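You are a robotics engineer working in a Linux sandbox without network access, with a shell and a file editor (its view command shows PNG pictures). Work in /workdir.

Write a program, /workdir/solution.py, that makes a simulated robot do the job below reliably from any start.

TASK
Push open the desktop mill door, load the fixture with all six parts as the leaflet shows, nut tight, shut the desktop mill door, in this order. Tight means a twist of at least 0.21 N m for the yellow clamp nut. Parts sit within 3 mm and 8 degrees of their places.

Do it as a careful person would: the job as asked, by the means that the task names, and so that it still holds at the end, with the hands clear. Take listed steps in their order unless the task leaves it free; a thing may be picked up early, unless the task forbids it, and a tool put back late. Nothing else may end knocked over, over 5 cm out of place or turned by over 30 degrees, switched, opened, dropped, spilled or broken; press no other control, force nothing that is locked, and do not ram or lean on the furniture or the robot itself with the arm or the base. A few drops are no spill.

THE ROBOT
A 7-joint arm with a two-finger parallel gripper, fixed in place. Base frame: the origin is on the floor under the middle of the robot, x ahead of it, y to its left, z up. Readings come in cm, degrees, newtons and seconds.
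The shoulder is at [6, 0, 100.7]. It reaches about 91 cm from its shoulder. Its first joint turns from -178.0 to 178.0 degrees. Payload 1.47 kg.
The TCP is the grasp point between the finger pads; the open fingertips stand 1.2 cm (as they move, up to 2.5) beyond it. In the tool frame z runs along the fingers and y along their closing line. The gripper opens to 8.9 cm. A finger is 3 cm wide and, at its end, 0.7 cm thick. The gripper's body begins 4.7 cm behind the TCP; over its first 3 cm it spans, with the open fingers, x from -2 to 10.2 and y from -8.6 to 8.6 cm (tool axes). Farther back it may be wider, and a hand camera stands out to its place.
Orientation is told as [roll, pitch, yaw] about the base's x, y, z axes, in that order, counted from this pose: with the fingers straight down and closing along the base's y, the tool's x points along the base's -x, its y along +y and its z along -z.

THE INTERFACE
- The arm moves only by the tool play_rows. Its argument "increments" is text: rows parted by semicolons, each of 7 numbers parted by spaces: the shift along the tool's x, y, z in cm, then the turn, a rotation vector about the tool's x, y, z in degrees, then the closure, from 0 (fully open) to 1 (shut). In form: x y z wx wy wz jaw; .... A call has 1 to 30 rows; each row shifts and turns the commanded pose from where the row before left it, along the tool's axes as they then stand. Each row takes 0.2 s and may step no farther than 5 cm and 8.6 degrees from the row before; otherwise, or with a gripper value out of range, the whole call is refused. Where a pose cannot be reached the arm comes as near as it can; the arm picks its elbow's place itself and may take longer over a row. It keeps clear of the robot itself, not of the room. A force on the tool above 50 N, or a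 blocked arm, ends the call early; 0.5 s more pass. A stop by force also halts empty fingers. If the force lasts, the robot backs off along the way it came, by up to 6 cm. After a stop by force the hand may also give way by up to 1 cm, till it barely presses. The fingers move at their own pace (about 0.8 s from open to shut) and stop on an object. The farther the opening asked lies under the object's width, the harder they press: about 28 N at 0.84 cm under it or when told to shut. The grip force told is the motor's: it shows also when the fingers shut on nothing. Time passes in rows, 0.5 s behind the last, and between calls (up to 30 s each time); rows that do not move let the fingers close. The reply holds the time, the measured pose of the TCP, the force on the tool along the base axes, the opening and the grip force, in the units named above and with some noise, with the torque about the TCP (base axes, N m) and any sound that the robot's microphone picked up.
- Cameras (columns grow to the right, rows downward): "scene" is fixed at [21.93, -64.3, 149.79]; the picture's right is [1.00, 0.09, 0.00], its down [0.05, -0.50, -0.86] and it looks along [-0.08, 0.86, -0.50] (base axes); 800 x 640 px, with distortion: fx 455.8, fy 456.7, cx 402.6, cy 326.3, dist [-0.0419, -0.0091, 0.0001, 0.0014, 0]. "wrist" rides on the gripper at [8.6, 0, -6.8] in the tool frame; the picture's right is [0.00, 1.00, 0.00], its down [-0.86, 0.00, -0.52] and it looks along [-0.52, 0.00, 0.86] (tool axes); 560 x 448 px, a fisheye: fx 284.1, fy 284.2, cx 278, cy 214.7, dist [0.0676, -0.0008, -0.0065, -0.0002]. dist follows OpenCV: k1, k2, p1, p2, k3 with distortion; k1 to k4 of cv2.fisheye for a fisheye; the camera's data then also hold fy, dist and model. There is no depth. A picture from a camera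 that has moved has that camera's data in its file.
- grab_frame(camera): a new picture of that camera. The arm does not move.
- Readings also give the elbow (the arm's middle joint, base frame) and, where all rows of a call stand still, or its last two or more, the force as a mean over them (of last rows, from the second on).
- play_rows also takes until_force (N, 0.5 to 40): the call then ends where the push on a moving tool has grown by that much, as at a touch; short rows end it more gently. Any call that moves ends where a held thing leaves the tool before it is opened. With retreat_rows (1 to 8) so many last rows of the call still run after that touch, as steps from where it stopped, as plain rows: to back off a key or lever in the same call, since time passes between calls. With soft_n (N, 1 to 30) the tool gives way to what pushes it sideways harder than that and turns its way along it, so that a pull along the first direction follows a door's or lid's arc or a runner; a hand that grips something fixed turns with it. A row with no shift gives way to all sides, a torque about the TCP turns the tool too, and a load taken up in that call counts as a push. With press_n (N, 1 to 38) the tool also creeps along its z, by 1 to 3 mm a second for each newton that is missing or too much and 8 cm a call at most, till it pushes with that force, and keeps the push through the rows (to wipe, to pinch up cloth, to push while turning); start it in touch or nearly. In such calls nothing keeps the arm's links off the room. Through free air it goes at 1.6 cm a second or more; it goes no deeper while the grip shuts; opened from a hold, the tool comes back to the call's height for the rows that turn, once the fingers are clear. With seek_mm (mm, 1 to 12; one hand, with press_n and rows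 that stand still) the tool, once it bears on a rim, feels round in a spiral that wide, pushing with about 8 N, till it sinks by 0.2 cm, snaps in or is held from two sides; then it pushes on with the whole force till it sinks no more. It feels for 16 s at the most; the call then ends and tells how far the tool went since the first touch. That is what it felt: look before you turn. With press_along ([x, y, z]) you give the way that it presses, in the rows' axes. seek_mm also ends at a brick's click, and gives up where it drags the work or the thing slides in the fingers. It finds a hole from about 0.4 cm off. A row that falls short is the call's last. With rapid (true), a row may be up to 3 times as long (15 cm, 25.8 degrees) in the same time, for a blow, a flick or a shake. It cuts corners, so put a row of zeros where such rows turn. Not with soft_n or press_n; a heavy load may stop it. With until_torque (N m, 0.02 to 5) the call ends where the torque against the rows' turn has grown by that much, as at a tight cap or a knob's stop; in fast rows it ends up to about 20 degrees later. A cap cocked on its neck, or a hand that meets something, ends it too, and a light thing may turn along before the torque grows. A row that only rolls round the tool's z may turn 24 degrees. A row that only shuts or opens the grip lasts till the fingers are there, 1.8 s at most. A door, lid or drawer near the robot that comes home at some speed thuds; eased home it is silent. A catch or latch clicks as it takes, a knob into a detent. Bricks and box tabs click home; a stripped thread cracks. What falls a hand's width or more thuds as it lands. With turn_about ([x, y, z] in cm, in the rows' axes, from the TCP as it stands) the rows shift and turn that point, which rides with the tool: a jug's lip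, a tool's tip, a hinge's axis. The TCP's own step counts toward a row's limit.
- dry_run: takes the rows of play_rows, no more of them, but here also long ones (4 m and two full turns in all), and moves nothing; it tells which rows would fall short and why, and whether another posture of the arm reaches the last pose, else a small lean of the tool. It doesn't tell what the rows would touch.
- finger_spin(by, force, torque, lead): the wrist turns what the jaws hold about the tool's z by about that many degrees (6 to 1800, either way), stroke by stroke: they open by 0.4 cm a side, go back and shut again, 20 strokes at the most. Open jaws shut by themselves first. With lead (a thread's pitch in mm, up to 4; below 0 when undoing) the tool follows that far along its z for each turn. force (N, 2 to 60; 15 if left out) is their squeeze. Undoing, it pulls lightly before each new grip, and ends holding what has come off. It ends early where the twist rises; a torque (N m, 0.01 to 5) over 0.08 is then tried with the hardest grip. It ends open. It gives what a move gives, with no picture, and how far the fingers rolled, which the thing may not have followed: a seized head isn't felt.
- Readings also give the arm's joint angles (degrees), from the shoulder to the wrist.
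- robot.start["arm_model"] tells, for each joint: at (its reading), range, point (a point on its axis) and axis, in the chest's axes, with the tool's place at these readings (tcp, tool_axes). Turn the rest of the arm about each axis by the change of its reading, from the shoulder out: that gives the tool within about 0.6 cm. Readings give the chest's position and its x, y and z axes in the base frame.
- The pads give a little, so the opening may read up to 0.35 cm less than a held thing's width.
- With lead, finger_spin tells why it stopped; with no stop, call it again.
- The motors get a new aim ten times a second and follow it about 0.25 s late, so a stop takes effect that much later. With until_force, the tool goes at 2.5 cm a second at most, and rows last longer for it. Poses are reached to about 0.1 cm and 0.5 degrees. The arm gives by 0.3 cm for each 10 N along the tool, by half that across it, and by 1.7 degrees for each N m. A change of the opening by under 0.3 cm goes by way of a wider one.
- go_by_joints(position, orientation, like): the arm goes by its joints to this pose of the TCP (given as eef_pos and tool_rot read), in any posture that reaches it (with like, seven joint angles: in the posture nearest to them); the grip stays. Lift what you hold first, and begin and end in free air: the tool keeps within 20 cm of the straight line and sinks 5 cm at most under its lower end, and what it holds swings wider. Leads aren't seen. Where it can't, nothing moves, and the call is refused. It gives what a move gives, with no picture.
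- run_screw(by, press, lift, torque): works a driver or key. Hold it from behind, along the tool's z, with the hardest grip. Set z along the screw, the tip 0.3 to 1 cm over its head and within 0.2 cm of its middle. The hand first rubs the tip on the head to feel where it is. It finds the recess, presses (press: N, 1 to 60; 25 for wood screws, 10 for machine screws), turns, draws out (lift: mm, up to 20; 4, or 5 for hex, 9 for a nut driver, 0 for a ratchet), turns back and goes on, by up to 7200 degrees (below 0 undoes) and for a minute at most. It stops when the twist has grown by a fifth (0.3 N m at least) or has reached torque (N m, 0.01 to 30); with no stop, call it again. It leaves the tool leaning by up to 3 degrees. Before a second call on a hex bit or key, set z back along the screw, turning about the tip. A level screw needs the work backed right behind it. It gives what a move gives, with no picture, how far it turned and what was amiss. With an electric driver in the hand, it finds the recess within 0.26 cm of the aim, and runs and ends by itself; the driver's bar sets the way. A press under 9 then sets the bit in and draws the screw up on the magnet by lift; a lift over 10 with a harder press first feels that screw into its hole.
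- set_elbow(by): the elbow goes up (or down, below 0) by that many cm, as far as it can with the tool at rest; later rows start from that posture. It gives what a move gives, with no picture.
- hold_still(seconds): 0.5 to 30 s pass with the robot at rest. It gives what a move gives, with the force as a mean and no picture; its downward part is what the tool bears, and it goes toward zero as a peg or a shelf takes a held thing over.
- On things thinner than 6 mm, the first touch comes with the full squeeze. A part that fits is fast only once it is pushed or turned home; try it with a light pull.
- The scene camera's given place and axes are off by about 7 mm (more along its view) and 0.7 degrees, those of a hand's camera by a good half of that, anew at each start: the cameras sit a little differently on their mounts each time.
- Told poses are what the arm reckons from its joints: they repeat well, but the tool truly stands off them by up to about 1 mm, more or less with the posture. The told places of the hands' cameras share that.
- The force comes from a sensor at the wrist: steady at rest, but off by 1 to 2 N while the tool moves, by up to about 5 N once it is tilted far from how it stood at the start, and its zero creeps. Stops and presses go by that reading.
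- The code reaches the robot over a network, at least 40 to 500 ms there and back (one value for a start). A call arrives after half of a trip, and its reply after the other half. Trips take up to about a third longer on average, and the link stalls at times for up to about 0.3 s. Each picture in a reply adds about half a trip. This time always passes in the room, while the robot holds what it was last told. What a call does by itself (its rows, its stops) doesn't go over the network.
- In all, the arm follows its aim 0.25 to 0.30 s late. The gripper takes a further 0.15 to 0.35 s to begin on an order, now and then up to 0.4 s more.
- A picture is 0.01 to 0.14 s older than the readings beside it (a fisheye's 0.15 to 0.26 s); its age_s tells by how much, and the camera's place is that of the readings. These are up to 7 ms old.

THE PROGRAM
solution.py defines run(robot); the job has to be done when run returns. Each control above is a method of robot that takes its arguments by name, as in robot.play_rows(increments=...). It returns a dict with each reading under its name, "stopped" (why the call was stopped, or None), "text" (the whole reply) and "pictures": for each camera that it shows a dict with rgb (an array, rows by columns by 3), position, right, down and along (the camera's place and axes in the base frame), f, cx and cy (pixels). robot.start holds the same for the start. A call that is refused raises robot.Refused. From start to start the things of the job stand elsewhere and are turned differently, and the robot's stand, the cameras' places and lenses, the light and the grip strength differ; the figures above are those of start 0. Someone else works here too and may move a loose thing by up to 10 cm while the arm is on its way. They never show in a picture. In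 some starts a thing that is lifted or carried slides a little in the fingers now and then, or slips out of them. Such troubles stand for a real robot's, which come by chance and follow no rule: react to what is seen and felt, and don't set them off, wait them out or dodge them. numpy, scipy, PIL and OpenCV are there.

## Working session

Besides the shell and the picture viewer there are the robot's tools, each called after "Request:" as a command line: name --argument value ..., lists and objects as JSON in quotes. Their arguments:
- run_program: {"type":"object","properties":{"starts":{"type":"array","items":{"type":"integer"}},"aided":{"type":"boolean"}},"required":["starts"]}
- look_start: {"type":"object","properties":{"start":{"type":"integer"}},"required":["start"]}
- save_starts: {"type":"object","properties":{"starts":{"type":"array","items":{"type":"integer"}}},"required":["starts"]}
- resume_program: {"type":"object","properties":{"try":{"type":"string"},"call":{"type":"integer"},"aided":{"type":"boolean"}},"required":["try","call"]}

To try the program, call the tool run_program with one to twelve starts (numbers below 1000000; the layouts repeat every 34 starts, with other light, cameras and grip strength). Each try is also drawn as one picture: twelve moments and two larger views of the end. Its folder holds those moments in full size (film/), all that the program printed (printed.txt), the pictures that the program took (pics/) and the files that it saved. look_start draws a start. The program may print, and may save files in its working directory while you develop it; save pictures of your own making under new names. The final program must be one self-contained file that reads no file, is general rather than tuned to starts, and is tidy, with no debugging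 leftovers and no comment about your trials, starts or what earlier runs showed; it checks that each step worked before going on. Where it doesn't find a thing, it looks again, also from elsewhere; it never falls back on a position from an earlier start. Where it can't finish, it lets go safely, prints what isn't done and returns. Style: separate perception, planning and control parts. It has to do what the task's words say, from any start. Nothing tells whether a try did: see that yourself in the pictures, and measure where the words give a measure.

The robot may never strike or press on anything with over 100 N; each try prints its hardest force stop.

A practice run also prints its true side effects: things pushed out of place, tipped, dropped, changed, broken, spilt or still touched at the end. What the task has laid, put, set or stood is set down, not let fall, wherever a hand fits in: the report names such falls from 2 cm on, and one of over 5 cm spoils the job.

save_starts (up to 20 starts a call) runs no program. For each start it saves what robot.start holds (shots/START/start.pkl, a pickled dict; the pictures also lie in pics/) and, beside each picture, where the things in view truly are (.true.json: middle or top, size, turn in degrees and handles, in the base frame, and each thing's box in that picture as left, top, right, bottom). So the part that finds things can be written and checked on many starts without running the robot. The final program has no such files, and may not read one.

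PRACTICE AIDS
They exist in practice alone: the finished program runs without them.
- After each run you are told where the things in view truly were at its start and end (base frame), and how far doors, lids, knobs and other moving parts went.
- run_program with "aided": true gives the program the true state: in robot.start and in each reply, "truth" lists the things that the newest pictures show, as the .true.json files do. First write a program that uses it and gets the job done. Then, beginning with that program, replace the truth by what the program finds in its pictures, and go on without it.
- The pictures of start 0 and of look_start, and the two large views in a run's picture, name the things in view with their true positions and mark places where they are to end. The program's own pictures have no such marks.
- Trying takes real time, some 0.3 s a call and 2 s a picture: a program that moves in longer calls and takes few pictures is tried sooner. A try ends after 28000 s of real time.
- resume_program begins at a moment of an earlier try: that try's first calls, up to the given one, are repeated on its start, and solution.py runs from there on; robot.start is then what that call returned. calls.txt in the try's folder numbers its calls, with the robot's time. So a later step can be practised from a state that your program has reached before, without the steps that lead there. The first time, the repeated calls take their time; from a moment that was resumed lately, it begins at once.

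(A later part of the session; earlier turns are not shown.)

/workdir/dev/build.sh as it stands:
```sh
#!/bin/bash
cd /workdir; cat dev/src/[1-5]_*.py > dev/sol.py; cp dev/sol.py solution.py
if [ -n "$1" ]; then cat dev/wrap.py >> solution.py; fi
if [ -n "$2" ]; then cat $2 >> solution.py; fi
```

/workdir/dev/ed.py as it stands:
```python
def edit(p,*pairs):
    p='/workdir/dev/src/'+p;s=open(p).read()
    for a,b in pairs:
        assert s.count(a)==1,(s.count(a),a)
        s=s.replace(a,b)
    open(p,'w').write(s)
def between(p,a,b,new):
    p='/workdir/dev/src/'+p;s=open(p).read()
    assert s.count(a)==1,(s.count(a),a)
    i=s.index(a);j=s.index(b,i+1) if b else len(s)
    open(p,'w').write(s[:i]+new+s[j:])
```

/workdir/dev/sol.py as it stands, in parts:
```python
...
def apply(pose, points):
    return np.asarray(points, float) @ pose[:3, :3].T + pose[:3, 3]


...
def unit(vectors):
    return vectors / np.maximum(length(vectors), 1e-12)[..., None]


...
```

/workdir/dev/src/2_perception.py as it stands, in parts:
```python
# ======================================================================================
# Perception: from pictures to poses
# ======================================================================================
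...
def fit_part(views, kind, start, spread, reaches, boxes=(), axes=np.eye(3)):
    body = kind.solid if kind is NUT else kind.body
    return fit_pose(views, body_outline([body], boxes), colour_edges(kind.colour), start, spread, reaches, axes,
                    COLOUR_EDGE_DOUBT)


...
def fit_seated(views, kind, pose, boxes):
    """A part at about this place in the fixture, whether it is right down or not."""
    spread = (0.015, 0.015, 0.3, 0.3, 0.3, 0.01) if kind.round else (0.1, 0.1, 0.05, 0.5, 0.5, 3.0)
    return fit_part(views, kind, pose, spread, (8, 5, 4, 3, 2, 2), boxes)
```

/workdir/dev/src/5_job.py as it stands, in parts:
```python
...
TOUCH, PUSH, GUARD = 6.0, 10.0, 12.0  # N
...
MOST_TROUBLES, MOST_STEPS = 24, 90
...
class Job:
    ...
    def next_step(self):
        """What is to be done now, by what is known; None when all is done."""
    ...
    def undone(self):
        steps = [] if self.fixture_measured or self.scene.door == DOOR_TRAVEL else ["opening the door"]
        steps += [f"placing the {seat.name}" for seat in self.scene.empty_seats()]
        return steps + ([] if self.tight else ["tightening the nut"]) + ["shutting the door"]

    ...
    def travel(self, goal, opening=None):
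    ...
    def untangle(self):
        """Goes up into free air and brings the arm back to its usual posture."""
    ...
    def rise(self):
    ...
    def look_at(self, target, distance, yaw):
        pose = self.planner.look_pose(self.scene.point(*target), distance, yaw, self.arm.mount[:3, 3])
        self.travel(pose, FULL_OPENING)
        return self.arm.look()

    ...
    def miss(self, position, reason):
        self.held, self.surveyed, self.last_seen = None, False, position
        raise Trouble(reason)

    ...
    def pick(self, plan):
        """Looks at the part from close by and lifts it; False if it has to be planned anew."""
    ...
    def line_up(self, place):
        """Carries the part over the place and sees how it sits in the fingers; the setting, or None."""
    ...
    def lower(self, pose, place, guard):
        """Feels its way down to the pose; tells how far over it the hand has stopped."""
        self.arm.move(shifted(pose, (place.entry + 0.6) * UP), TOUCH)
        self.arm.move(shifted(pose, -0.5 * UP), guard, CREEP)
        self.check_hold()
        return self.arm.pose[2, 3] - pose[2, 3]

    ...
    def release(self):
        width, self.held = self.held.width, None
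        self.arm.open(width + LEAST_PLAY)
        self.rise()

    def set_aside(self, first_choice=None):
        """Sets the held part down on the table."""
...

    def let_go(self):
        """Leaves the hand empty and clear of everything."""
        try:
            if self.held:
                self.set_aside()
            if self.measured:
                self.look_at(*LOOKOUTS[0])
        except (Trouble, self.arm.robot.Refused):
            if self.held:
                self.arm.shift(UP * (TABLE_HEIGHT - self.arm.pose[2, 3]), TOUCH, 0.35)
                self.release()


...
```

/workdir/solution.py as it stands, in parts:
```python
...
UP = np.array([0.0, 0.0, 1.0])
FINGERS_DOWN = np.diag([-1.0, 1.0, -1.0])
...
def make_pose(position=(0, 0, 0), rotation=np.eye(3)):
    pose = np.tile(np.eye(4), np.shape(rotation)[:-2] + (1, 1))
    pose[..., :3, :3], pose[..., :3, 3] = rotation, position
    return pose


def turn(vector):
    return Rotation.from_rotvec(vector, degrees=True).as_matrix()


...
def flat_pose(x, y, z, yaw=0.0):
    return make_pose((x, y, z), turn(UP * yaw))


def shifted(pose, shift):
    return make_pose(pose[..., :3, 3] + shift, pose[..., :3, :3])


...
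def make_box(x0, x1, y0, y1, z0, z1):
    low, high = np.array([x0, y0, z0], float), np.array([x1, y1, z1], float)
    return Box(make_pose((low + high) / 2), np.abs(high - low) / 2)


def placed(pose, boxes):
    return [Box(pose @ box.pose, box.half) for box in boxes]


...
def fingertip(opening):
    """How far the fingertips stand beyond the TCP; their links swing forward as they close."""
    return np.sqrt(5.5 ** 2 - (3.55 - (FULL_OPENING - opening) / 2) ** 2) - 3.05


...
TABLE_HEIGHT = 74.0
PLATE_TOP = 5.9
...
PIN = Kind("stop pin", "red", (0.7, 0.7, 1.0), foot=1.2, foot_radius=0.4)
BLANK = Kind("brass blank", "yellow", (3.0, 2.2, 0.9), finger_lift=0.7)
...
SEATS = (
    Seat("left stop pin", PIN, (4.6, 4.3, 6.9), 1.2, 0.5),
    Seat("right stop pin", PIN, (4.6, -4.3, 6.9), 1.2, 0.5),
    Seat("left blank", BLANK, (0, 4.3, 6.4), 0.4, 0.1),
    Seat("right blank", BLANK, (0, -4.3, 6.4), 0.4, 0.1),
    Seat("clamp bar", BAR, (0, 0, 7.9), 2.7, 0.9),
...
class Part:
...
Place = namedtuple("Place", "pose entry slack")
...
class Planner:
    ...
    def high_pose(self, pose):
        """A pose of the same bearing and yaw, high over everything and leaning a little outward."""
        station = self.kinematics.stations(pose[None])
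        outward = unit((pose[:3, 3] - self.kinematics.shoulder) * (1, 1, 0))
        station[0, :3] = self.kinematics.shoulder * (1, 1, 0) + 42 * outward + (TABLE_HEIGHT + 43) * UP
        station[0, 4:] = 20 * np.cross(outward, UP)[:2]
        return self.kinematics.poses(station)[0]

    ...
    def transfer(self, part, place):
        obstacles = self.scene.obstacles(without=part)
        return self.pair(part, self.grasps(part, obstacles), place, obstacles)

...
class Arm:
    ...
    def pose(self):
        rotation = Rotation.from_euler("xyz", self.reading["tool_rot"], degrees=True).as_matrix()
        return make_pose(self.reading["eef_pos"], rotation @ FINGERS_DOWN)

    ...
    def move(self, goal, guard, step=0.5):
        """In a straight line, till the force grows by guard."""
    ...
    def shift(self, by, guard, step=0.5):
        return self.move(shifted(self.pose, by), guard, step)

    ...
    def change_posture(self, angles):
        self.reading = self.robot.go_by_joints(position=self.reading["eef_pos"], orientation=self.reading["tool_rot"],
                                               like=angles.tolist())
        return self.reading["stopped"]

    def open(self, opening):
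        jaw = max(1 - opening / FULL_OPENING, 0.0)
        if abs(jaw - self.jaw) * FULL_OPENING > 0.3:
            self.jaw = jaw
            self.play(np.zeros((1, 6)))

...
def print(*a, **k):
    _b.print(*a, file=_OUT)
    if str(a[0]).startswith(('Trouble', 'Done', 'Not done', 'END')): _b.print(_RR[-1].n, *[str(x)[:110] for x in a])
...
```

```bash
cd /workdir/dev; export OMP_NUM_THREADS=1 OPENBLAS_NUM_THREADS=1; cat > p.py <<'E'
from ed import *
edit('2_perception.py',('''    return fit_part(views, kind, pose, spread, (8, 5, 4, 3, 2, 2), boxes)''','''    if kind is BLANK:  # its lower edges are hidden in the pocket
        boxes = boxes + placed(pose, [make_box(-9, 9, -9, 9, -2, -0.1)])
    return fit_part(views, kind, pose, spread, (8, 5, 4, 3, 2, 2), boxes)'''))
between('5_job.py','    def let_go(self):',None,'''    def stand_clear(self):
        """Leaves the hand empty and high over the mill."""
        try:
            if self.held:
                self.set_aside()
            if self.measured:
                self.look_at((0, 0, PLATE_TOP), 38, -20)
        except (Trouble, self.arm.robot.Refused):
            if self.held:
                self.arm.shift(UP * (TABLE_HEIGHT - self.arm.pose[2, 3]), TOUCH, 0.35)
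                self.release()


def run(robot):
    job, troubles = Job(robot), 0
    for _ in range(MOST_STEPS):
        step = job.next_step()
        if step is None or troubles > MOST_TROUBLES:
            break
        try:
            step()
        except (Trouble, robot.Refused) as trouble:
            print(f"Trouble: {trouble}")
            troubles += 1
    job.stand_clear()
    if job.next_step() is None:
        print("Done: the fixture is loaded, the nut is tight and the door is shut.")
    else:
        print("Not done: " + ", ".join(job.undone()))
''')
E
python p.py; cat > force.py <<'E'
# ---------------- practice only: forces rare recoveries
_mode = []
def _m(job):
    if not _mode: _mode.append(int(job.arm.robot.start['pictures']['wrist']['rgb'].sum()) % 3); print('Trouble MODE', _mode[0])
    return _mode[0]
_seen, _check, _off, _load = Job.seen_seated, Job.check_fixture, Job.take_nut_off, Job.load_part
_state = {'lie': False, 'did': False}
def _c(self):
    if _m(self) == 0 and not _state['did']: _state.update(lie=True, did=True)
    _check(self)
def _s(self, seat, views): return _seen(self, seat, views) and not (_state['lie'] and seat is SEATS[3])
def _o(self): _state['lie'] = False; _off(self)
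def _l(self):
    if _m(self) == 1 and not _state['did'] and len(self.scene.seated) == 2:
        _state['did'] = True
        self.travel(self.planner.high_pose(self.arm.pose))
        j = np.array(self.arm.joints); j[4] += 180 if j[4] < 0 else -180; j[5] *= -1; j[6] += 180 if j[6] < 0 else -180
        print('Trouble FLIP', self.arm.change_posture(j), np.round(self.arm.joints), self.arm.tangled)
        if not self.arm.tangled: self.untangle()
        return
    _load(self)
Job.check_fixture, Job.seen_seated, Job.take_nut_off, Job.load_part = _c, _s, _o, _l
_insert = Job.insert
def _ins(self, place):
    if _m(self) == 2 and not _state['did']:
        _state['did'] = True
        rng = np.random.default_rng(int(self.arm.robot.start['pictures']['wrist']['rgb'].sum()))
        arm = self.arm
        self.set_aside(); part = self.scene.loose[-1]
        for _ in range(12):
            pl = Place(self.scene.mill @ flat_pose(-17.3, rng.uniform(-6, 2), 0.7, rng.choice([-90, 90]) + rng.uniform(-5, 5)) @ make_pose(rotation=turn((0, 90, 0))), 0, 0.25)
            plan = self.planner.transfer(part, pl)
            if plan: break
        print('Trouble LAY', bool(plan))
        if plan and self.pick(plan):
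            s = self.line_up(pl); self.lower(s.pose, pl, 3); self.scene.loose.append(Part(PIN, pl.pose)); self.release()
            g = make_pose(pl.pose[:3, 3] - 2.2 * self.scene.mill[:3, 0] + UP * (fingertip(0) - 0.35), turn(UP * (self.scene.yaw + 90)) @ FINGERS_DOWN)
            self.travel(shifted(g, 5 * UP), 0.01); arm.move(g, 6); arm.shift(self.scene.mill[:3, 0] * 3.4, 4, 0.1); arm.shift(-self.scene.mill[:3, 0] * 0.5, 6); self.rise()
        self.miss(pl.pose[:3, 3], 'laid by the plinth')
    return _insert(self, place)
Job.insert = _ins
MOST_TROUBLES = 8
E
./build.sh w dev/force.py; python -c "import ast;ast.parse(open('../solution.py').read())"
```

```text
(no output)
```

Request:
run_program --starts '[130,131,132,133,134,135,136,137,138,139]' --aided true

```text
start 130: the program ran to its end; ended at 821 s after 310 calls; force stops 0; side effects: none; picture: runs/020_start130/film.png
truly, at the start (base frame, cm): desktop mill door middle [20.3, 55.0, 91.0], slid to 0.0 (shut 0.0, open 31.0); red stop pin middle [45.2, 40.8, 75.6], turned 167.0 degrees; red stop pin middle [25.3, 28.8, 75.6], turned 109.0 degrees; brass blank middle [50.6, 30.4, 74.9], turned 32.0 degrees; brass blank middle [57.8, 22.4, 74.9], turned -29.0 degrees; blue clamp bar middle [41.0, 44.6, 74.6], turned -111.0 degrees; yellow clamp nut middle [41.4, 29.4, 74.9], turned 99.0 degrees; stop pin holder middle [32.2, 28.6, 74.8], turned -45.0 degrees
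truly, at the end (base frame, cm): desktop mill door middle [20.3, 55.0, 91.0], slid to -0.0 (shut 0.0, open 31.0); red stop pin middle [28.4, 57.7, 80.3], turned -179.0 degrees; red stop pin middle [22.3, 63.7, 80.3], turned -176.0 degrees; brass blank middle [19.0, 60.5, 80.4], turned 135.0 degrees; brass blank middle [25.1, 54.3, 80.4], turned -45.0 degrees; blue clamp bar middle [22.1, 57.4, 81.9], turned 134.0 degrees; yellow clamp nut middle [22.1, 57.4, 83.4], turned 97.0 degrees
truly, parts that move: desktop mill door slides from 0 (shut) to 310 (open) mm: 0 at the start, 0 to 310 on the way, -0 at the end
48 Trouble MODE 2
69 Trouble LAY False
69 Trouble: laid by the plinth
144 Trouble: the brass blank has left the fingers
310 Done: the fixture is loaded, the nut is tight and the door is shut.
310 END calls 310 real 837s cpu 33s

start 131: the program ran to its end; ended at 690 s after 260 calls; force stops 0; side effects: none; picture: runs/020_start131/film.png
truly, at the start (base frame, cm): desktop mill door middle [48.2, 39.5, 91.0], slid to 0.0 (shut 0.0, open 31.0); red stop pin middle [39.1, 4.0, 75.6], turned -100.0 degrees; red stop pin middle [33.5, 15.9, 75.6], turned -34.0 degrees; brass blank middle [58.5, 15.3, 74.9], turned 119.0 degrees; brass blank middle [46.3, 12.9, 74.9], turned -170.0 degrees; blue clamp bar middle [46.2, -10.9, 74.6], turned 24.0 degrees; yellow clamp nut middle [56.5, 5.4, 74.9], turned -59.0 degrees; stop pin holder middle [38.0, 12.5, 74.8], turned -90.0 degrees
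truly, at the end (base frame, cm): desktop mill door middle [48.2, 39.5, 91.0], slid to -0.0 (shut 0.0, open 31.0); red stop pin middle [55.8, 35.7, 80.3], turned -75.0 degrees; red stop pin middle [55.8, 44.3, 80.3], turned -43.0 degrees; brass blank middle [51.2, 35.7, 80.4], turned 91.0 degrees; brass blank middle [51.2, 44.3, 80.4], turned 90.0 degrees; blue clamp bar middle [51.1, 40.0, 81.9], turned 90.0 degrees; yellow clamp nut middle [51.2, 40.0, 83.4], turned -69.0 degrees
truly, parts that move: desktop mill door slides from 0 (shut) to 310 (open) mm: 0 at the start, 0 to 310 on the way, -0 at the end
50 Trouble MODE 1
105 Trouble FLIP None [  71.    7.  -42.   75. -173.  -80.   45.] True
260 Done: the fixture is loaded, the nut is tight and the door is shut.
260 END calls 260 real 706s cpu 16s

start 132: the program ran to its end; ended at 738 s after 267 calls; force stops 0; side effects: none; picture: runs/020_start132/film.png
truly, at the start (base frame, cm): desktop mill door middle [48.2, 39.5, 91.0], slid to 0.0 (shut 0.0, open 31.0); red stop pin middle [49.7, 10.5, 75.6], turned -26.0 degrees; red stop pin middle [41.0, 2.4, 75.6], turned 103.0 degrees; brass blank middle [53.0, 18.2, 74.9], turned -9.0 degrees; brass blank middle [59.5, 6.9, 74.9], turned 91.0 degrees; blue clamp bar middle [36.3, 2.3, 74.6], turned -96.0 degrees; yellow clamp nut middle [34.2, 28.6, 74.9], turned 111.0 degrees; stop pin holder middle [38.0, 12.5, 74.8], turned -90.0 degrees; leaflet middle [74.2, 0.4, 87.3], turned -90.0 degrees
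truly, at the end (base frame, cm): desktop mill door middle [48.2, 39.5, 91.0], slid to -0.0 (shut 0.0, open 31.0); red stop pin middle [55.8, 35.7, 80.3], turned -16.0 degrees; red stop pin middle [55.8, 44.3, 80.3], turned 132.0 degrees; brass blank middle [51.2, 35.7, 80.4], turned -91.0 degrees; brass blank middle [51.2, 44.3, 80.4], turned -91.0 degrees; blue clamp bar middle [51.2, 40.0, 81.9], turned -91.0 degrees; yellow clamp nut middle [51.2, 40.0, 83.4], turned 76.0 degrees; stop pin holder middle [38.0, 12.5, 74.8], turned -90.0 degrees
truly, parts that move: desktop mill door slides from 0 (shut) to 310 (open) mm: 0 at the start, 0 to 310 on the way, -0 at the end
45 Trouble MODE 2
62 Trouble LAY False
62 Trouble: laid by the plinth
267 Done: the fixture is loaded, the nut is tight and the door is shut.
267 END calls 267 real 784s cpu 29s

start 133: the program ran to its end; ended at 787 s after 281 calls; force stops 0; side effects: none; picture: runs/020_start133/film.png
truly, at the start (base frame, cm): desktop mill door middle [20.3, 55.0, 91.0], slid to 0.0 (shut 0.0, open 31.0); red stop pin middle [55.1, 21.2, 75.6], turned 6.0 degrees; red stop pin middle [35.1, 40.5, 75.6], turned -94.0 degrees; brass blank middle [46.7, 21.7, 74.9], turned 142.0 degrees; brass blank middle [45.2, 42.0, 74.9], turned 35.0 degrees; blue clamp bar middle [51.6, 31.2, 74.6], turned -145.0 degrees; yellow clamp nut middle [55.1, 40.0, 74.9], turned -89.0 degrees
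truly, at the end (base frame, cm): desktop mill door middle [20.3, 55.0, 91.0], slid to -0.0 (shut 0.0, open 31.0); red stop pin middle [22.3, 63.7, 80.3], turned 49.0 degrees; red stop pin middle [28.4, 57.6, 80.3], turned 159.0 degrees; brass blank middle [19.0, 60.5, 80.4], turned -45.0 degrees; brass blank middle [25.1, 54.4, 80.4], turned 135.0 degrees; blue clamp bar middle [22.0, 57.4, 81.9], turned -44.0 degrees; yellow clamp nut middle [22.1, 57.4, 83.4], turned -98.0 degrees
truly, parts that move: desktop mill door slides from 0 (shut) to 310 (open) mm: 0 at the start, 0 to 310 on the way, -0 at the end
53 Trouble MODE 1
115 Trouble FLIP None [  91.    7.  -25.   74. -176.  -80.   36.] True
281 Done: the fixture is loaded, the nut is tight and the door is shut.
281 END calls 281 real 755s cpu 15s

start 134: the program ran to its end; ended at 828 s after 286 calls; force stops 0; side effects: none; picture: runs/020_start134/film.png
truly, at the start (base frame, cm): desktop mill door middle [38.2, 49.5, 91.0], slid to 0.0 (shut 0.0, open 31.0); red stop pin middle [43.3, 27.3, 75.6], turned -95.0 degrees; red stop pin middle [23.0, 6.8, 75.6], turned -123.0 degrees; brass blank middle [34.2, 21.9, 74.9], turned -176.0 degrees; brass blank middle [43.7, 13.7, 74.9], turned -95.0 degrees; blue clamp bar middle [49.1, 26.4, 74.6], turned -91.0 degrees; yellow clamp nut middle [37.2, 29.9, 74.9], turned 41.0 degrees; stop pin holder middle [28.0, 22.5, 74.8], turned -90.0 degrees
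truly, at the end (base frame, cm): desktop mill door middle [38.2, 49.5, 91.0], slid to -0.0 (shut 0.0, open 31.0); red stop pin middle [45.8, 54.3, 80.3], turned 145.0 degrees; red stop pin middle [45.8, 45.7, 80.3], turned -5.0 degrees; brass blank middle [41.2, 45.7, 80.4], turned 91.0 degrees; brass blank middle [41.2, 54.3, 80.4], turned 90.0 degrees; blue clamp bar middle [41.2, 50.0, 81.9], turned 91.0 degrees; yellow clamp nut middle [41.2, 50.0, 83.4], turned -97.0 degrees; stop pin holder middle [28.0, 22.5, 74.8], turned -90.0 degrees
truly, parts that move: desktop mill door slides from 0 (shut) to 310 (open) mm: 0 at the start, 0 to 310 on the way, -0 at the end
43 Trouble MODE 2
65 Trouble LAY False
65 Trouble: laid by the plinth
286 Done: the fixture is loaded, the nut is tight and the door is shut.
286 END calls 286 real 830s cpu 29s

start 135: the program ran to its end; ended at 1479 s after 456 calls; force stops 0; side effects: none; picture: runs/020_start135/film.png
truly, at the start (base frame, cm): desktop mill door middle [38.2, 44.5, 91.0], slid to 0.0 (shut 0.0, open 31.0); red stop pin middle [37.5, 16.9, 75.6], turned 67.0 degrees; red stop pin middle [23.7, 22.0, 75.6], turned 174.0 degrees; brass blank middle [49.5, 6.4, 74.9], turned 112.0 degrees; brass blank middle [42.4, 22.7, 74.9], turned 173.0 degrees; blue clamp bar middle [50.5, 19.1, 74.6], turned 86.0 degrees; yellow clamp nut middle [23.5, 6.6, 74.9], turned -65.0 degrees; stop pin holder middle [28.0, 17.5, 74.8], turned -90.0 degrees
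truly, at the end (base frame, cm): desktop mill door middle [38.2, 44.5, 91.0], slid to -0.0 (shut 0.0, open 31.0); red stop pin middle [45.8, 49.3, 80.3], turned 71.0 degrees; red stop pin middle [45.8, 40.7, 80.3], turned 160.0 degrees; brass blank middle [41.2, 49.3, 80.4], turned -90.0 degrees; brass blank middle [41.2, 40.7, 80.4], turned 90.0 degrees; blue clamp bar middle [41.2, 45.1, 81.9], turned 90.0 degrees; yellow clamp nut middle [41.2, 45.0, 83.4], turned 64.0 degrees
truly, parts that move: desktop mill door slides from 0 (shut) to 310 (open) mm: 0 at the start, 0 to 310 on the way, -0 at the end
44 Trouble MODE 0
106 Trouble: the fingers did not get the brass blank
264 Trouble: the fixture is not as the leaflet shows
456 Done: the fixture is loaded, the nut is tight and the door is shut.
456 END calls 456 real 1219s cpu 27s

start 136: the program ran to its end; ended at 799 s after 309 calls; force stops 0; side effects: none; picture: runs/020_start136/film.png
truly, at the start (base frame, cm): desktop mill door middle [38.2, 49.5, 91.0], slid to 0.0 (shut 0.0, open 31.0); red stop pin middle [41.2, 28.4, 75.6], turned 164.0 degrees; red stop pin middle [34.9, 27.9, 75.6], turned -117.0 degrees; brass blank middle [50.9, 26.6, 74.9], turned 99.0 degrees; brass blank middle [39.5, 21.6, 74.9], turned 86.0 degrees; blue clamp bar middle [50.7, 15.2, 74.6], turned 87.0 degrees; yellow clamp nut middle [29.8, 10.9, 74.9], turned 10.0 degrees; leaflet middle [69.7, 2.9, 87.3], turned -93.0 degrees; stop pin holder middle [28.0, 22.5, 74.8], turned -90.0 degrees
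truly, at the end (base frame, cm): desktop mill door middle [38.2, 49.5, 91.0], slid to -0.0 (shut 0.0, open 31.0); red stop pin middle [45.8, 45.7, 80.3], turned 58.0 degrees; red stop pin middle [45.8, 54.3, 80.3], turned 129.0 degrees; brass blank middle [41.2, 45.7, 80.4], turned 90.0 degrees; brass blank middle [41.2, 54.3, 80.4], turned -90.0 degrees; blue clamp bar middle [41.2, 50.0, 81.9], turned 90.0 degrees; yellow clamp nut middle [41.2, 50.0, 83.4], turned -21.0 degrees; stop pin holder middle [28.0, 22.5, 74.8], turned -90.0 degrees
truly, parts that move: desktop mill door slides from 0 (shut) to 310 (open) mm: 0 at the start, 0 to 310 on the way, -0 at the end
46 Trouble MODE 1
122 Trouble FLIP None [ 28.   7.  25.  74. 176. -80.  69.] True
130 Trouble: the brass blank is not where it was
309 Done: the fixture is loaded, the nut is tight and the door is shut.
309 END calls 309 real 771s cpu 16s

start 137: the program ran to its end; ended at 670 s after 249 calls; force stops 0; side effects: none; picture: runs/020_start137/film.png
truly, at the start (base frame, cm): desktop mill door middle [43.2, 54.5, 91.0], slid to 0.0 (shut 0.0, open 31.0); red stop pin middle [42.8, 13.0, 75.6], turned 169.0 degrees; red stop pin middle [44.9, 16.9, 75.6], turned 72.0 degrees; brass blank middle [39.7, 22.5, 74.9], turned -86.0 degrees; brass blank middle [52.3, 13.6, 74.9], turned -71.0 degrees; blue clamp bar middle [54.2, 26.0, 74.6], turned -40.0 degrees; yellow clamp nut middle [31.1, 37.6, 74.9], turned 113.0 degrees
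truly, at the end (base frame, cm): desktop mill door middle [43.2, 54.5, 91.0], slid to -0.0 (shut 0.0, open 31.0); red stop pin middle [50.8, 50.7, 80.3], turned 177.0 degrees; red stop pin middle [50.8, 59.3, 80.3], turned -23.0 degrees; brass blank middle [46.2, 50.8, 80.4], turned -90.0 degrees; brass blank middle [46.2, 59.3, 80.4], turned 90.0 degrees; blue clamp bar middle [46.2, 55.1, 81.9], turned -90.0 degrees; yellow clamp nut middle [46.2, 55.0, 83.4], turned 64.0 degrees; stop pin holder middle [33.0, 27.5, 74.8], turned -90.0 degrees
truly, parts that move: desktop mill door slides from 0 (shut) to 310 (open) mm: 0 at the start, 0 to 310 on the way, -0 at the end
43 Trouble MODE 1
103 Trouble FLIP None [ 29.   6.  23.  75. 176. -79.  67.] True
249 Done: the fixture is loaded, the nut is tight and the door is shut.
249 END calls 249 real 684s cpu 15s

start 138: the program ran to its end; ended at 775 s after 291 calls; force stops 0; side effects: none; picture: runs/020_start138/film.png
truly, at the start (base frame, cm): desktop mill door middle [53.2, 44.5, 91.0], slid to 0.0 (shut 0.0, open 31.0); red stop pin middle [40.7, 10.9, 75.6], turned 26.0 degrees; red stop pin middle [56.8, 13.2, 75.6], turned 71.0 degrees; brass blank middle [62.0, 21.0, 74.9], turned 134.0 degrees; brass blank middle [57.9, 8.0, 74.9], turned 96.0 degrees; blue clamp bar middle [51.8, 21.8, 74.6], turned 72.0 degrees; yellow clamp nut middle [50.1, -3.3, 74.9], turned 123.0 degrees
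truly, at the end (base frame, cm): desktop mill door middle [53.2, 44.5, 91.0], slid to -0.0 (shut 0.0, open 31.0); red stop pin middle [60.8, 49.3, 80.3], turned -56.0 degrees; red stop pin middle [60.8, 40.7, 80.3], turned 101.0 degrees; brass blank middle [56.2, 40.8, 80.4], turned 90.0 degrees; brass blank middle [56.2, 49.4, 80.4], turned -90.0 degrees; blue clamp bar middle [56.2, 44.9, 81.9], turned 90.0 degrees; yellow clamp nut middle [56.2, 45.0, 83.4], turned 112.0 degrees; stop pin holder middle [43.0, 17.5, 74.8], turned -90.0 degrees
truly, parts that move: desktop mill door slides from 0 (shut) to 310 (open) mm: 0 at the start, 0 to 310 on the way, -0 at the end
42 Trouble MODE 2
64 Trouble LAY False
64 Trouble: laid by the plinth
291 Done: the fixture is loaded, the nut is tight and the door is shut.
291 END calls 291 real 750s cpu 29s

start 139: the program ran to its end; ended at 691 s after 265 calls; force stops 0; side effects: none; picture: runs/020_start139/film.png
truly, at the start (base frame, cm): desktop mill door middle [44.5, -38.2, 91.0], slid to 0.0 (shut 0.0, open 31.0); red stop pin middle [0.9, -32.4, 75.6], turned -172.0 degrees; red stop pin middle [24.5, -25.8, 75.6], turned -117.0 degrees; brass blank middle [14.0, -37.5, 74.9], turned 24.0 degrees; brass blank middle [6.5, -26.2, 74.9], turned -23.0 degrees; blue clamp bar middle [4.0, -41.6, 74.6], turned -178.0 degrees; yellow clamp nut middle [-2.5, -28.2, 74.9], turned -83.0 degrees; leaflet middle [-2.3, -68.6, 87.3], turned -171.0 degrees; stop pin holder middle [17.5, -28.0, 74.8], turned 180.0 degrees
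truly, at the end (base frame, cm): desktop mill door middle [44.5, -38.2, 91.0], slid to -0.0 (shut 0.0, open 31.0); red stop pin middle [49.3, -45.8, 80.3], turned -137.0 degrees; red stop pin middle [40.7, -45.8, 80.3], turned -118.0 degrees; brass blank middle [40.7, -41.3, 80.4], turned 0.0 degrees; brass blank middle [49.3, -41.2, 80.4], turned -180.0 degrees; blue clamp bar middle [45.1, -41.2, 81.9], turned -180.0 degrees; yellow clamp nut middle [45.0, -41.2, 83.4], turned -73.0 degrees
truly, parts that move: desktop mill door slides from 0 (shut) to 310 (open) mm: 0 at the start, 0 to 310 on the way, -0 at the end
43 Trouble MODE 1
97 Trouble FLIP None [-98.   9.  55.  74. 170. -80.  60.] True
111 Trouble: the fingers did not get the brass blank
265 Done: the fixture is loaded, the nut is tight and the door is shut.
265 END calls 265 real 695s cpu 18s
```

```bash
cd /workdir/dev; grep -h "tighten/wrench" ../runs/0{19,20}*/log.txt | sed 's/j \[[^]]*\]//' | cut -c1-170 | head -24; grep -h "tighten/" ../runs/020_start139/log.txt | sed 's/j \[[^]]*\]//' | cut -c1-260 | tail -7; tail -32 ../runs/020_start139/calls.txt | head -8 | cut -c1-200
python - <<'E'
s=open('force.py').read()
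i=s.index("        self.set_aside(); part");j=s.index("            g = make_pose(pl.pose")
s=s[:i]+'''        pl = Place(self.scene.mill @ flat_pose(-17.3, rng.uniform(-4, 2), 0.7, 0), 0, 0)
        R = turn(self.scene.mill[:3, 0] * rng.choice([-25, 25])) @ turn(UP * (self.scene.yaw - 90)) @ FINGERS_DOWN
        tip = R @ apply(self.held.grip, (0, 0, -2.2))
        g = make_pose(pl.pose[:3, 3] - tip - 0.2 * UP, R)
        self.travel(shifted(g, 5 * UP)); arm.move(g, 3); self.held = None; arm.open(2.2); self.rise()
        if True:
'''+s[j:]
s=s.replace("_mode.append(int(job.arm.robot.start['pictures']['wrist']['rgb'].sum()) % 3)","_mode.append(2)").replace("self.scene.yaw + 90)) @ FINGERS","self.scene.yaw - 90)) @ FINGERS")
s=s.replace("g = make_pose(pl.pose[:3, 3] - 2.2 *","g = make_pose(pl.pose[:3, 3] - 1.7 * unit(tip * (1, 1, 0)) - 2.6 *").replace("* 3.4, 4, 0.1","* rng.uniform(3.6, 4.4), 4, 0.1")
open('force.py','w').write(s)
E
tail -22 force.py; ./build.sh w dev/force.py
```

```text
248 t628 tighten/wrench [ 0.05 -0.01 11.67] F [-0.9, -0.3, 0.5] Tz -0.04 o 3.08   STOP stopped in row 10: the torque grew by the amount asked; the commanded pose is now t
263 t678 tighten/wrench [-0.02 -0.07 11.83] F [0.0, -1.3, 0.7] Tz -0.14 o 3.08   STOP stopped in row 9: the torque grew by the amount asked; the commanded pose is now the
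221 t630 tighten/wrench [ 0.03 -0.02 11.76] F [-0.7, -0.8, 0.8] Tz 0.07 o 3.08   STOP stopped in row 7: the torque grew by the amount asked; the commanded pose is now the
262 t678 tighten/wrench [-0.02 -0.05 11.48] F [0.5, -1.6, -0.2] Tz -0.16 o 3.08   STOP stopped in row 7: the torque grew by the amount asked; the commanded pose is now th
232 t683 tighten/wrench [ 0.07 -0.02 11.96] F [-0.6, -1.1, 1.6] Tz 0.0 o 3.08   STOP stopped in row 10: the torque grew by the amount asked; the commanded pose is now the
233 t624 tighten/wrench [ 0.02 -0.01 11.62] F [0.9, 1.2, 0.1] Tz -0.07 o 3.08   STOP stopped in row 10: the torque grew by the amount asked; the commanded pose is now the
242 t731 tighten/wrench [-0.02 -0.01 11.72] F [0.0, 1.2, -0.9] Tz 0.07 o 3.07   STOP stopped in row 8: the torque grew by the amount asked; the commanded pose is now the 
254 t695 tighten/wrench [-0.08  0.02 12.05] F [-1.2, 0.8, 0.7] Tz 0.06 o 3.07   STOP stopped in row 6: the torque grew by the amount asked; the commanded pose is now the 
234 t635 tighten/wrench [-0.   -0.01 11.86] F [0.5, -0.1, -0.4] Tz -0.11 o 3.09   STOP stopped in row 9: the torque grew by the amount asked; the commanded pose is now th
221 t655 tighten/wrench [-0.03  0.04 11.75] F [0.2, 0.8, -0.8] Tz -0.04 o 3.08   STOP stopped in row 8: the torque grew by the amount asked; the commanded pose is now the
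254 t688 tighten/wrench [ 0.04 -0.   11.72] F [-0.9, -0.4, 1.2] Tz -0.06 o 3.07   STOP stopped in row 8: the torque grew by the amount asked; the commanded pose is now th
246 t629 tighten/wrench [ 0.   -0.   11.79] F [1.1, 0.9, 0.8] Tz -0.17 o 3.07   STOP stopped in row 8: the torque grew by the amount asked; the commanded pose is now the 
283 t759 tighten/wrench [ 0.03  0.04 11.78] F [-0.3, 0.6, 0.7] Tz -0.04 o 3.08   STOP stopped in row 8: the torque grew by the amount asked; the commanded pose is now the
233 t631 tighten/wrench [ 0.06  0.06 11.78] F [1.3, 0.6, 0.1] Tz -0.05 o 3.08   STOP stopped in row 9: the torque grew by the amount asked; the commanded pose is now the 
240 t678 tighten/wrench [-0.03 -0.04 11.56] F [1.1, 0.7, -0.1] Tz 0.0 o 3.12   STOP stopped in row 9: the torque grew by the amount asked; the commanded pose is now the m
252 t718 tighten/wrench [ 0.04  0.07 11.74] F [-0.8, -1.2, 0.0] Tz 0.11 o 3.08   STOP stopped in row 9: the torque grew by the amount asked; the commanded pose is now the
260 t768 tighten/wrench [ 0.01  0.01 11.47] F [-0.1, 1.4, -0.4] Tz -0.01 o 3.11   STOP stopped in row 8: the torque grew by the amount asked; the commanded pose is now th
249 t688 tighten/wrench [ 0.    0.02 11.59] F [-0.2, 0.2, 1.0] Tz -0.04 o 3.09   STOP stopped in row 9: the torque grew by the amount asked; the commanded pose is now the
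431 t1416 tighten/wrench [ 0.02 -0.04 11.74] F [-1.8, 0.9, 1.2] Tz -0.01 o 3.09   STOP stopped in row 8: the torque grew by the amount asked; the commanded pose is now th
283 t741 tighten/wrench [ 0.01  0.03 11.49] F [1.3, 0.1, 0.2] Tz -0.09 o 3.08   STOP stopped in row 7: the torque grew by the amount asked; the commanded pose is now the 
221 t610 tighten/wrench [ 0.03 -0.03 11.56] F [0.6, 1.6, 0.1] Tz 0.06 o 3.08   STOP stopped in row 8: the torque grew by the amount asked; the commanded pose is now the m
262 t706 tighten/wrench [ 0.04 -0.   11.89] F [-0.5, -0.1, -0.6] Tz 0.02 o 3.08   STOP stopped in row 8: the torque grew by the amount asked; the commanded pose is now th
241 t635 tighten/wrench [-0.01  0.05 11.76] F [0.9, 0.4, 0.4] Tz 0.01 o 3.08   STOP stopped in row 8: the torque grew by the amount asked; the commanded pose is now the m
237 t538 tighten/<genexpr>/spin [-0.01 -0.01 11.99] F [0.3, 0.2, 0.3] Tz 0.01 o 4.72  {'fingers rolled': 1120.0, 'strokes': 7} 
238 t603 tighten/<genexpr>/spin [-0.05  0.02 11.81] F [0.4, 0.4, 0.2] Tz 0.0 o 4.72  {'fingers rolled': 900.0, 'strokes': 6} 
239 t630 tighten/<genexpr>/spin [-0.02  0.05 11.77] F [0.4, 0.2, 0.2] Tz -0.01 o 4.72  {'fingers rolled': 133.0, 'strokes': 3} STOP the twist at the wrist rose to the torque asked for
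240 t632 tighten/squeeze/open [-0.02  0.05 11.77] F [1.7, -1.0, 0.5] Tz 0.0 o 3.08   
241 t635 tighten/wrench [-0.01  0.05 11.76] F [0.9, 0.4, 0.4] Tz 0.01 o 3.08   STOP stopped in row 8: the torque grew by the amount asked; the commanded pose is now the measured one
242 t636 tighten/open [-0.02  0.05 11.76] F [0.5, 0.3, 0.3] Tz -0.01 o 4.4   
243 t639 tighten/rise/shift/move [ 0.01 -0.04 16.74] F [0.3, 0.3, 0.1] Tz 0.0 o 4.4   
234 465.4 s play_rows
235 466.6 s play_rows
236 470.2 s play_rows
237 537.9 s finger_spin
238 603.4 s finger_spin
239 629.6 s finger_spin
240 631.8 s play_rows
241 634.8 s play_rows
        if not self.arm.tangled: self.untangle()
        return
    _load(self)
Job.check_fixture, Job.seen_seated, Job.take_nut_off, Job.load_part = _c, _s, _o, _l
_insert = Job.insert
def _ins(self, place):
    if _m(self) == 2 and not _state['did']:
        _state['did'] = True
        rng = np.random.default_rng(int(self.arm.robot.start['pictures']['wrist']['rgb'].sum()))
        arm = self.arm
        pl = Place(self.scene.mill @ flat_pose(-17.3, rng.uniform(-4, 2), 0.7, 0), 0, 0)
        R = turn(self.scene.mill[:3, 0] * rng.choice([-25, 25])) @ turn(UP * (self.scene.yaw - 90)) @ FINGERS_DOWN
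        tip = R @ apply(self.held.grip, (0, 0, -2.2))
        g = make_pose(pl.pose[:3, 3] - tip - 0.2 * UP, R)
        self.travel(shifted(g, 5 * UP)); arm.move(g, 3); self.held = None; arm.open(2.2); self.rise()
        if True:
            g = make_pose(pl.pose[:3, 3] - 1.7 * unit(tip * (1, 1, 0)) - 2.6 * self.scene.mill[:3, 0] + UP * (fingertip(0) - 0.35), turn(UP * (self.scene.yaw - 90)) @ FINGERS_DOWN)
            self.travel(shifted(g, 5 * UP), 0.01); arm.move(g, 6); arm.shift(self.scene.mill[:3, 0] * rng.uniform(3.6, 4.4), 4, 0.1); arm.shift(-self.scene.mill[:3, 0] * 0.5, 6); self.rise()
        self.miss(pl.pose[:3, 3], 'laid by the plinth')
    return _insert(self, place)
Job.insert = _ins
MOST_TROUBLES = 8
```

Request:
run_program --starts '[140,141,142,143,144,145]' --aided true

```text
start 140: the program ran to its end; ended at 869 s after 327 calls; force stops 0; side effects: none; picture: runs/021_start140/film.png
truly, at the start (base frame, cm): desktop mill door middle [54.5, -38.2, 91.0], slid to 0.0 (shut 0.0, open 31.0); red stop pin middle [18.1, -34.1, 75.6], turned -8.0 degrees; red stop pin middle [30.3, -23.2, 75.6], turned 22.0 degrees; brass blank middle [27.3, -42.3, 74.9], turned 130.0 degrees; brass blank middle [13.7, -45.4, 74.9], turned 148.0 degrees; blue clamp bar middle [8.4, -27.4, 74.6], turned -100.0 degrees; yellow clamp nut middle [29.5, -50.9, 74.9], turned -161.0 degrees; stop pin holder middle [27.5, -28.0, 74.8], turned 180.0 degrees
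truly, at the end (base frame, cm): desktop mill door middle [54.5, -38.2, 91.0], slid to -0.0 (shut 0.0, open 31.0); red stop pin middle [59.3, -45.8, 80.3], turned 13.0 degrees; red stop pin middle [50.7, -45.8, 80.3], turned 63.0 degrees; brass blank middle [50.7, -41.2, 80.4], turned 0.0 degrees; brass blank middle [59.3, -41.2, 80.4], turned -180.0 degrees; blue clamp bar middle [55.1, -41.3, 81.9], turned 0.0 degrees; yellow clamp nut middle [55.0, -41.2, 83.4], turned 9.0 degrees; stop pin holder middle [27.5, -28.0, 74.8], turned 180.0 degrees
truly, parts that move: desktop mill door slides from 0 (shut) to 310 (open) mm: 0 at the start, 0 to 310 on the way, -0 at the end
50 Trouble MODE 2
69 Trouble: the stop pin has left the fingers
199 Trouble: the brass blank has left the fingers
327 Done: the fixture is loaded, the nut is tight and the door is shut.
327 END calls 327 real 535s cpu 18s

start 141: the program ran to its end; ended at 784 s after 310 calls; force stops 0; side effects: none; picture: runs/021_start141/film.png
truly, at the start (base frame, cm): desktop mill door middle [38.2, 54.5, 91.0], slid to 0.0 (shut 0.0, open 31.0); red stop pin middle [22.1, 35.6, 75.6], turned -21.0 degrees; red stop pin middle [31.8, 20.0, 75.6], turned -41.0 degrees; brass blank middle [42.4, 30.8, 74.9], turned -158.0 degrees; brass blank middle [38.8, 18.3, 74.9], turned 176.0 degrees; blue clamp bar middle [49.8, 20.4, 74.6], turned -8.0 degrees; yellow clamp nut middle [27.7, 12.1, 74.9], turned 47.0 degrees
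truly, at the end (base frame, cm): desktop mill door middle [38.2, 54.5, 91.0], slid to -0.0 (shut 0.0, open 31.0); red stop pin middle [45.8, 50.7, 80.3], turned -57.0 degrees; red stop pin middle [45.8, 59.3, 80.3], turned -82.0 degrees; brass blank middle [41.2, 50.8, 80.4], turned 90.0 degrees; brass blank middle [41.2, 59.3, 80.4], turned -90.0 degrees; blue clamp bar middle [41.2, 55.1, 81.9], turned -90.0 degrees; yellow clamp nut middle [41.2, 55.0, 83.4], turned 28.0 degrees; stop pin holder middle [28.0, 27.5, 74.8], turned -90.0 degrees
truly, parts that move: desktop mill door slides from 0 (shut) to 310 (open) mm: 0 at the start, 0 to 310 on the way, -0 at the end
41 Trouble MODE 2
64 Trouble: laid by the plinth
310 Done: the fixture is loaded, the nut is tight and the door is shut.
310 END calls 310 real 500s cpu 16s

start 142: the program ran to its end; ended at 796 s after 308 calls; force stops 0; side effects: none; picture: runs/021_start142/film.png
truly, at the start (base frame, cm): desktop mill door middle [49.5, -48.2, 91.0], slid to 0.0 (shut 0.0, open 31.0); red stop pin middle [11.0, -55.1, 75.6], turned 139.0 degrees; red stop pin middle [32.2, -32.1, 75.6], turned -148.0 degrees; brass blank middle [11.1, -41.0, 74.9], turned 111.0 degrees; brass blank middle [2.2, -51.5, 74.9], turned 83.0 degrees; blue clamp bar middle [27.0, -45.7, 74.6], turned -150.0 degrees; yellow clamp nut middle [5.5, -32.7, 74.9], turned 82.0 degrees; stop pin holder middle [22.5, -38.0, 74.8], turned 180.0 degrees
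truly, at the end (base frame, cm): desktop mill door middle [49.5, -48.2, 91.0], slid to -0.0 (shut 0.0, open 31.0); red stop pin middle [45.7, -55.8, 80.3], turned 81.0 degrees; red stop pin middle [54.3, -55.8, 80.3], turned -121.0 degrees; brass blank middle [54.3, -51.2, 80.4], turned 180.0 degrees; brass blank middle [45.8, -51.2, 80.4], turned 180.0 degrees; blue clamp bar middle [50.1, -51.2, 81.9], turned 180.0 degrees; yellow clamp nut middle [50.0, -51.2, 83.4], turned 85.0 degrees; stop pin holder middle [22.5, -38.0, 74.8], turned 180.0 degrees
truly, parts that move: desktop mill door slides from 0 (shut) to 310 (open) mm: 0 at the start, 0 to 310 on the way, -0 at the end
43 Trouble MODE 2
68 Trouble: laid by the plinth
308 Done: the fixture is loaded, the nut is tight and the door is shut.
308 END calls 308 real 500s cpu 17s

start 143: the program ran to its end; ended at 849 s after 319 calls; force stops 0; side effects: none; picture: runs/021_start143/film.png
truly, at the start (base frame, cm): desktop mill door middle [27.4, 55.0, 91.0], slid to 0.0 (shut 0.0, open 31.0); red stop pin middle [29.2, 32.7, 75.6], turned 1.0 degrees; red stop pin middle [34.7, 24.8, 75.6], turned 64.0 degrees; brass blank middle [47.2, 37.6, 74.9], turned -1.0 degrees; brass blank middle [49.8, 27.7, 74.9], turned 57.0 degrees; blue clamp bar middle [59.8, 33.2, 74.6], turned -6.0 degrees; yellow clamp nut middle [50.9, 18.0, 74.9], turned 62.0 degrees; stop pin holder middle [39.3, 28.6, 74.8], turned -45.0 degrees
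truly, at the end (base frame, cm): desktop mill door middle [27.4, 55.0, 91.0], slid to -0.0 (shut 0.0, open 31.0); red stop pin middle [29.4, 63.7, 80.3], turned 135.0 degrees; red stop pin middle [35.4, 57.6, 80.3], turned -63.0 degrees; brass blank middle [32.2, 54.4, 80.4], turned 135.0 degrees; brass blank middle [26.1, 60.4, 80.4], turned -45.0 degrees; blue clamp bar middle [29.1, 57.5, 81.9], turned -45.0 degrees; yellow clamp nut middle [29.1, 57.4, 83.4], turned 70.0 degrees; stop pin holder middle [39.3, 28.6, 74.8], turned -45.0 degrees
truly, parts that move: desktop mill door slides from 0 (shut) to 310 (open) mm: 0 at the start, 0 to 310 on the way, -0 at the end
51 Trouble MODE 2
73 Trouble: laid by the plinth
319 Done: the fixture is loaded, the nut is tight and the door is shut.
319 END calls 319 real 502s cpu 15s

start 144: the program ran to its end; ended at 854 s after 350 calls; force stops 0; side effects: none; picture: runs/021_start144/film.png
truly, at the start (base frame, cm): desktop mill door middle [53.2, 44.5, 91.0], slid to 0.0 (shut 0.0, open 31.0); red stop pin middle [46.3, -1.6, 75.6], turned 58.0 degrees; red stop pin middle [48.9, 14.3, 75.6], turned -133.0 degrees; brass blank middle [57.9, 9.4, 74.9], turned 25.0 degrees; brass blank middle [38.9, 37.3, 74.9], turned 34.0 degrees; blue clamp bar middle [53.0, 22.9, 74.6], turned 27.0 degrees; yellow clamp nut middle [40.0, 1.5, 74.9], turned -37.0 degrees; stop pin holder middle [43.0, 17.5, 74.8], turned -90.0 degrees
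truly, at the end (base frame, cm): desktop mill door middle [53.2, 44.5, 91.0], slid to -0.0 (shut 0.0, open 31.0); red stop pin middle [60.8, 49.3, 80.3], turned 0.0 degrees; red stop pin middle [60.8, 40.7, 80.3], turned -71.0 degrees; brass blank middle [56.2, 49.3, 80.4], turned 90.0 degrees; brass blank middle [56.2, 40.7, 80.4], turned 90.0 degrees; blue clamp bar middle [56.2, 45.1, 81.9], turned -90.0 degrees; yellow clamp nut middle [56.2, 45.0, 83.4], turned -47.0 degrees; stop pin holder middle [43.0, 17.5, 74.8], turned -90.0 degrees
truly, parts that move: desktop mill door slides from 0 (shut) to 310 (open) mm: 0 at the start, 0 to 310 on the way, -0 at the end
42 Trouble MODE 2
67 Trouble: laid by the plinth
143 Trouble: the stop pin has left the fingers
179 Trouble: the right stop pin could not be put in
350 Done: the fixture is loaded, the nut is tight and the door is shut.
350 END calls 350 real 511s cpu 19s

start 145: the program ran to its end; ended at 746 s after 274 calls; force stops 0; side effects: none; picture: runs/021_start145/film.png
truly, at the start (base frame, cm): desktop mill door middle [43.2, 44.5, 91.0], slid to 0.0 (shut 0.0, open 31.0); red stop pin middle [40.6, 20.5, 75.6], turned -160.0 degrees; red stop pin middle [61.5, 7.6, 75.6], turned 55.0 degrees; brass blank middle [43.8, -6.2, 74.9], turned -94.0 degrees; brass blank middle [44.3, 7.3, 74.9], turned 24.0 degrees; blue clamp bar middle [49.2, 17.6, 74.6], turned -163.0 degrees; yellow clamp nut middle [35.5, 5.7, 74.9], turned 155.0 degrees
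truly, at the end (base frame, cm): desktop mill door middle [43.2, 44.5, 91.0], slid to -0.0 (shut 0.0, open 31.0); red stop pin middle [50.8, 40.7, 80.3], turned 65.0 degrees; red stop pin middle [50.8, 49.3, 80.3], turned 56.0 degrees; brass blank middle [46.1, 40.6, 80.4], turned 90.0 degrees; brass blank middle [46.2, 49.2, 80.4], turned 90.0 degrees; blue clamp bar middle [46.2, 44.9, 81.9], turned -90.0 degrees; yellow clamp nut middle [46.2, 45.0, 83.4], turned 136.0 degrees
truly, parts that move: desktop mill door slides from 0 (shut) to 310 (open) mm: 0 at the start, 0 to 310 on the way, -0 at the end
51 Trouble MODE 2
62 Trouble: no free way for the hand
274 Done: the fixture is loaded, the nut is tight and the door is shut.
274 END calls 274 real 476s cpu 15s
```

```bash
cd /workdir && cat dev/build.sh && dev/build.sh && wc solution.py && awk 'length>120' solution.py | head; python -m pyflakes solution.py 2>&1 | head
```

```text
#!/bin/bash
cd /workdir; cat dev/src/[1-5]_*.py > dev/sol.py; cp dev/sol.py solution.py
if [ -n "$1" ]; then cat dev/wrap.py >> solution.py; fi
if [ -n "$2" ]; then cat $2 >> solution.py; fi
 1753 10168 85546 solution.py
python3.13: No module named pyflakes
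```

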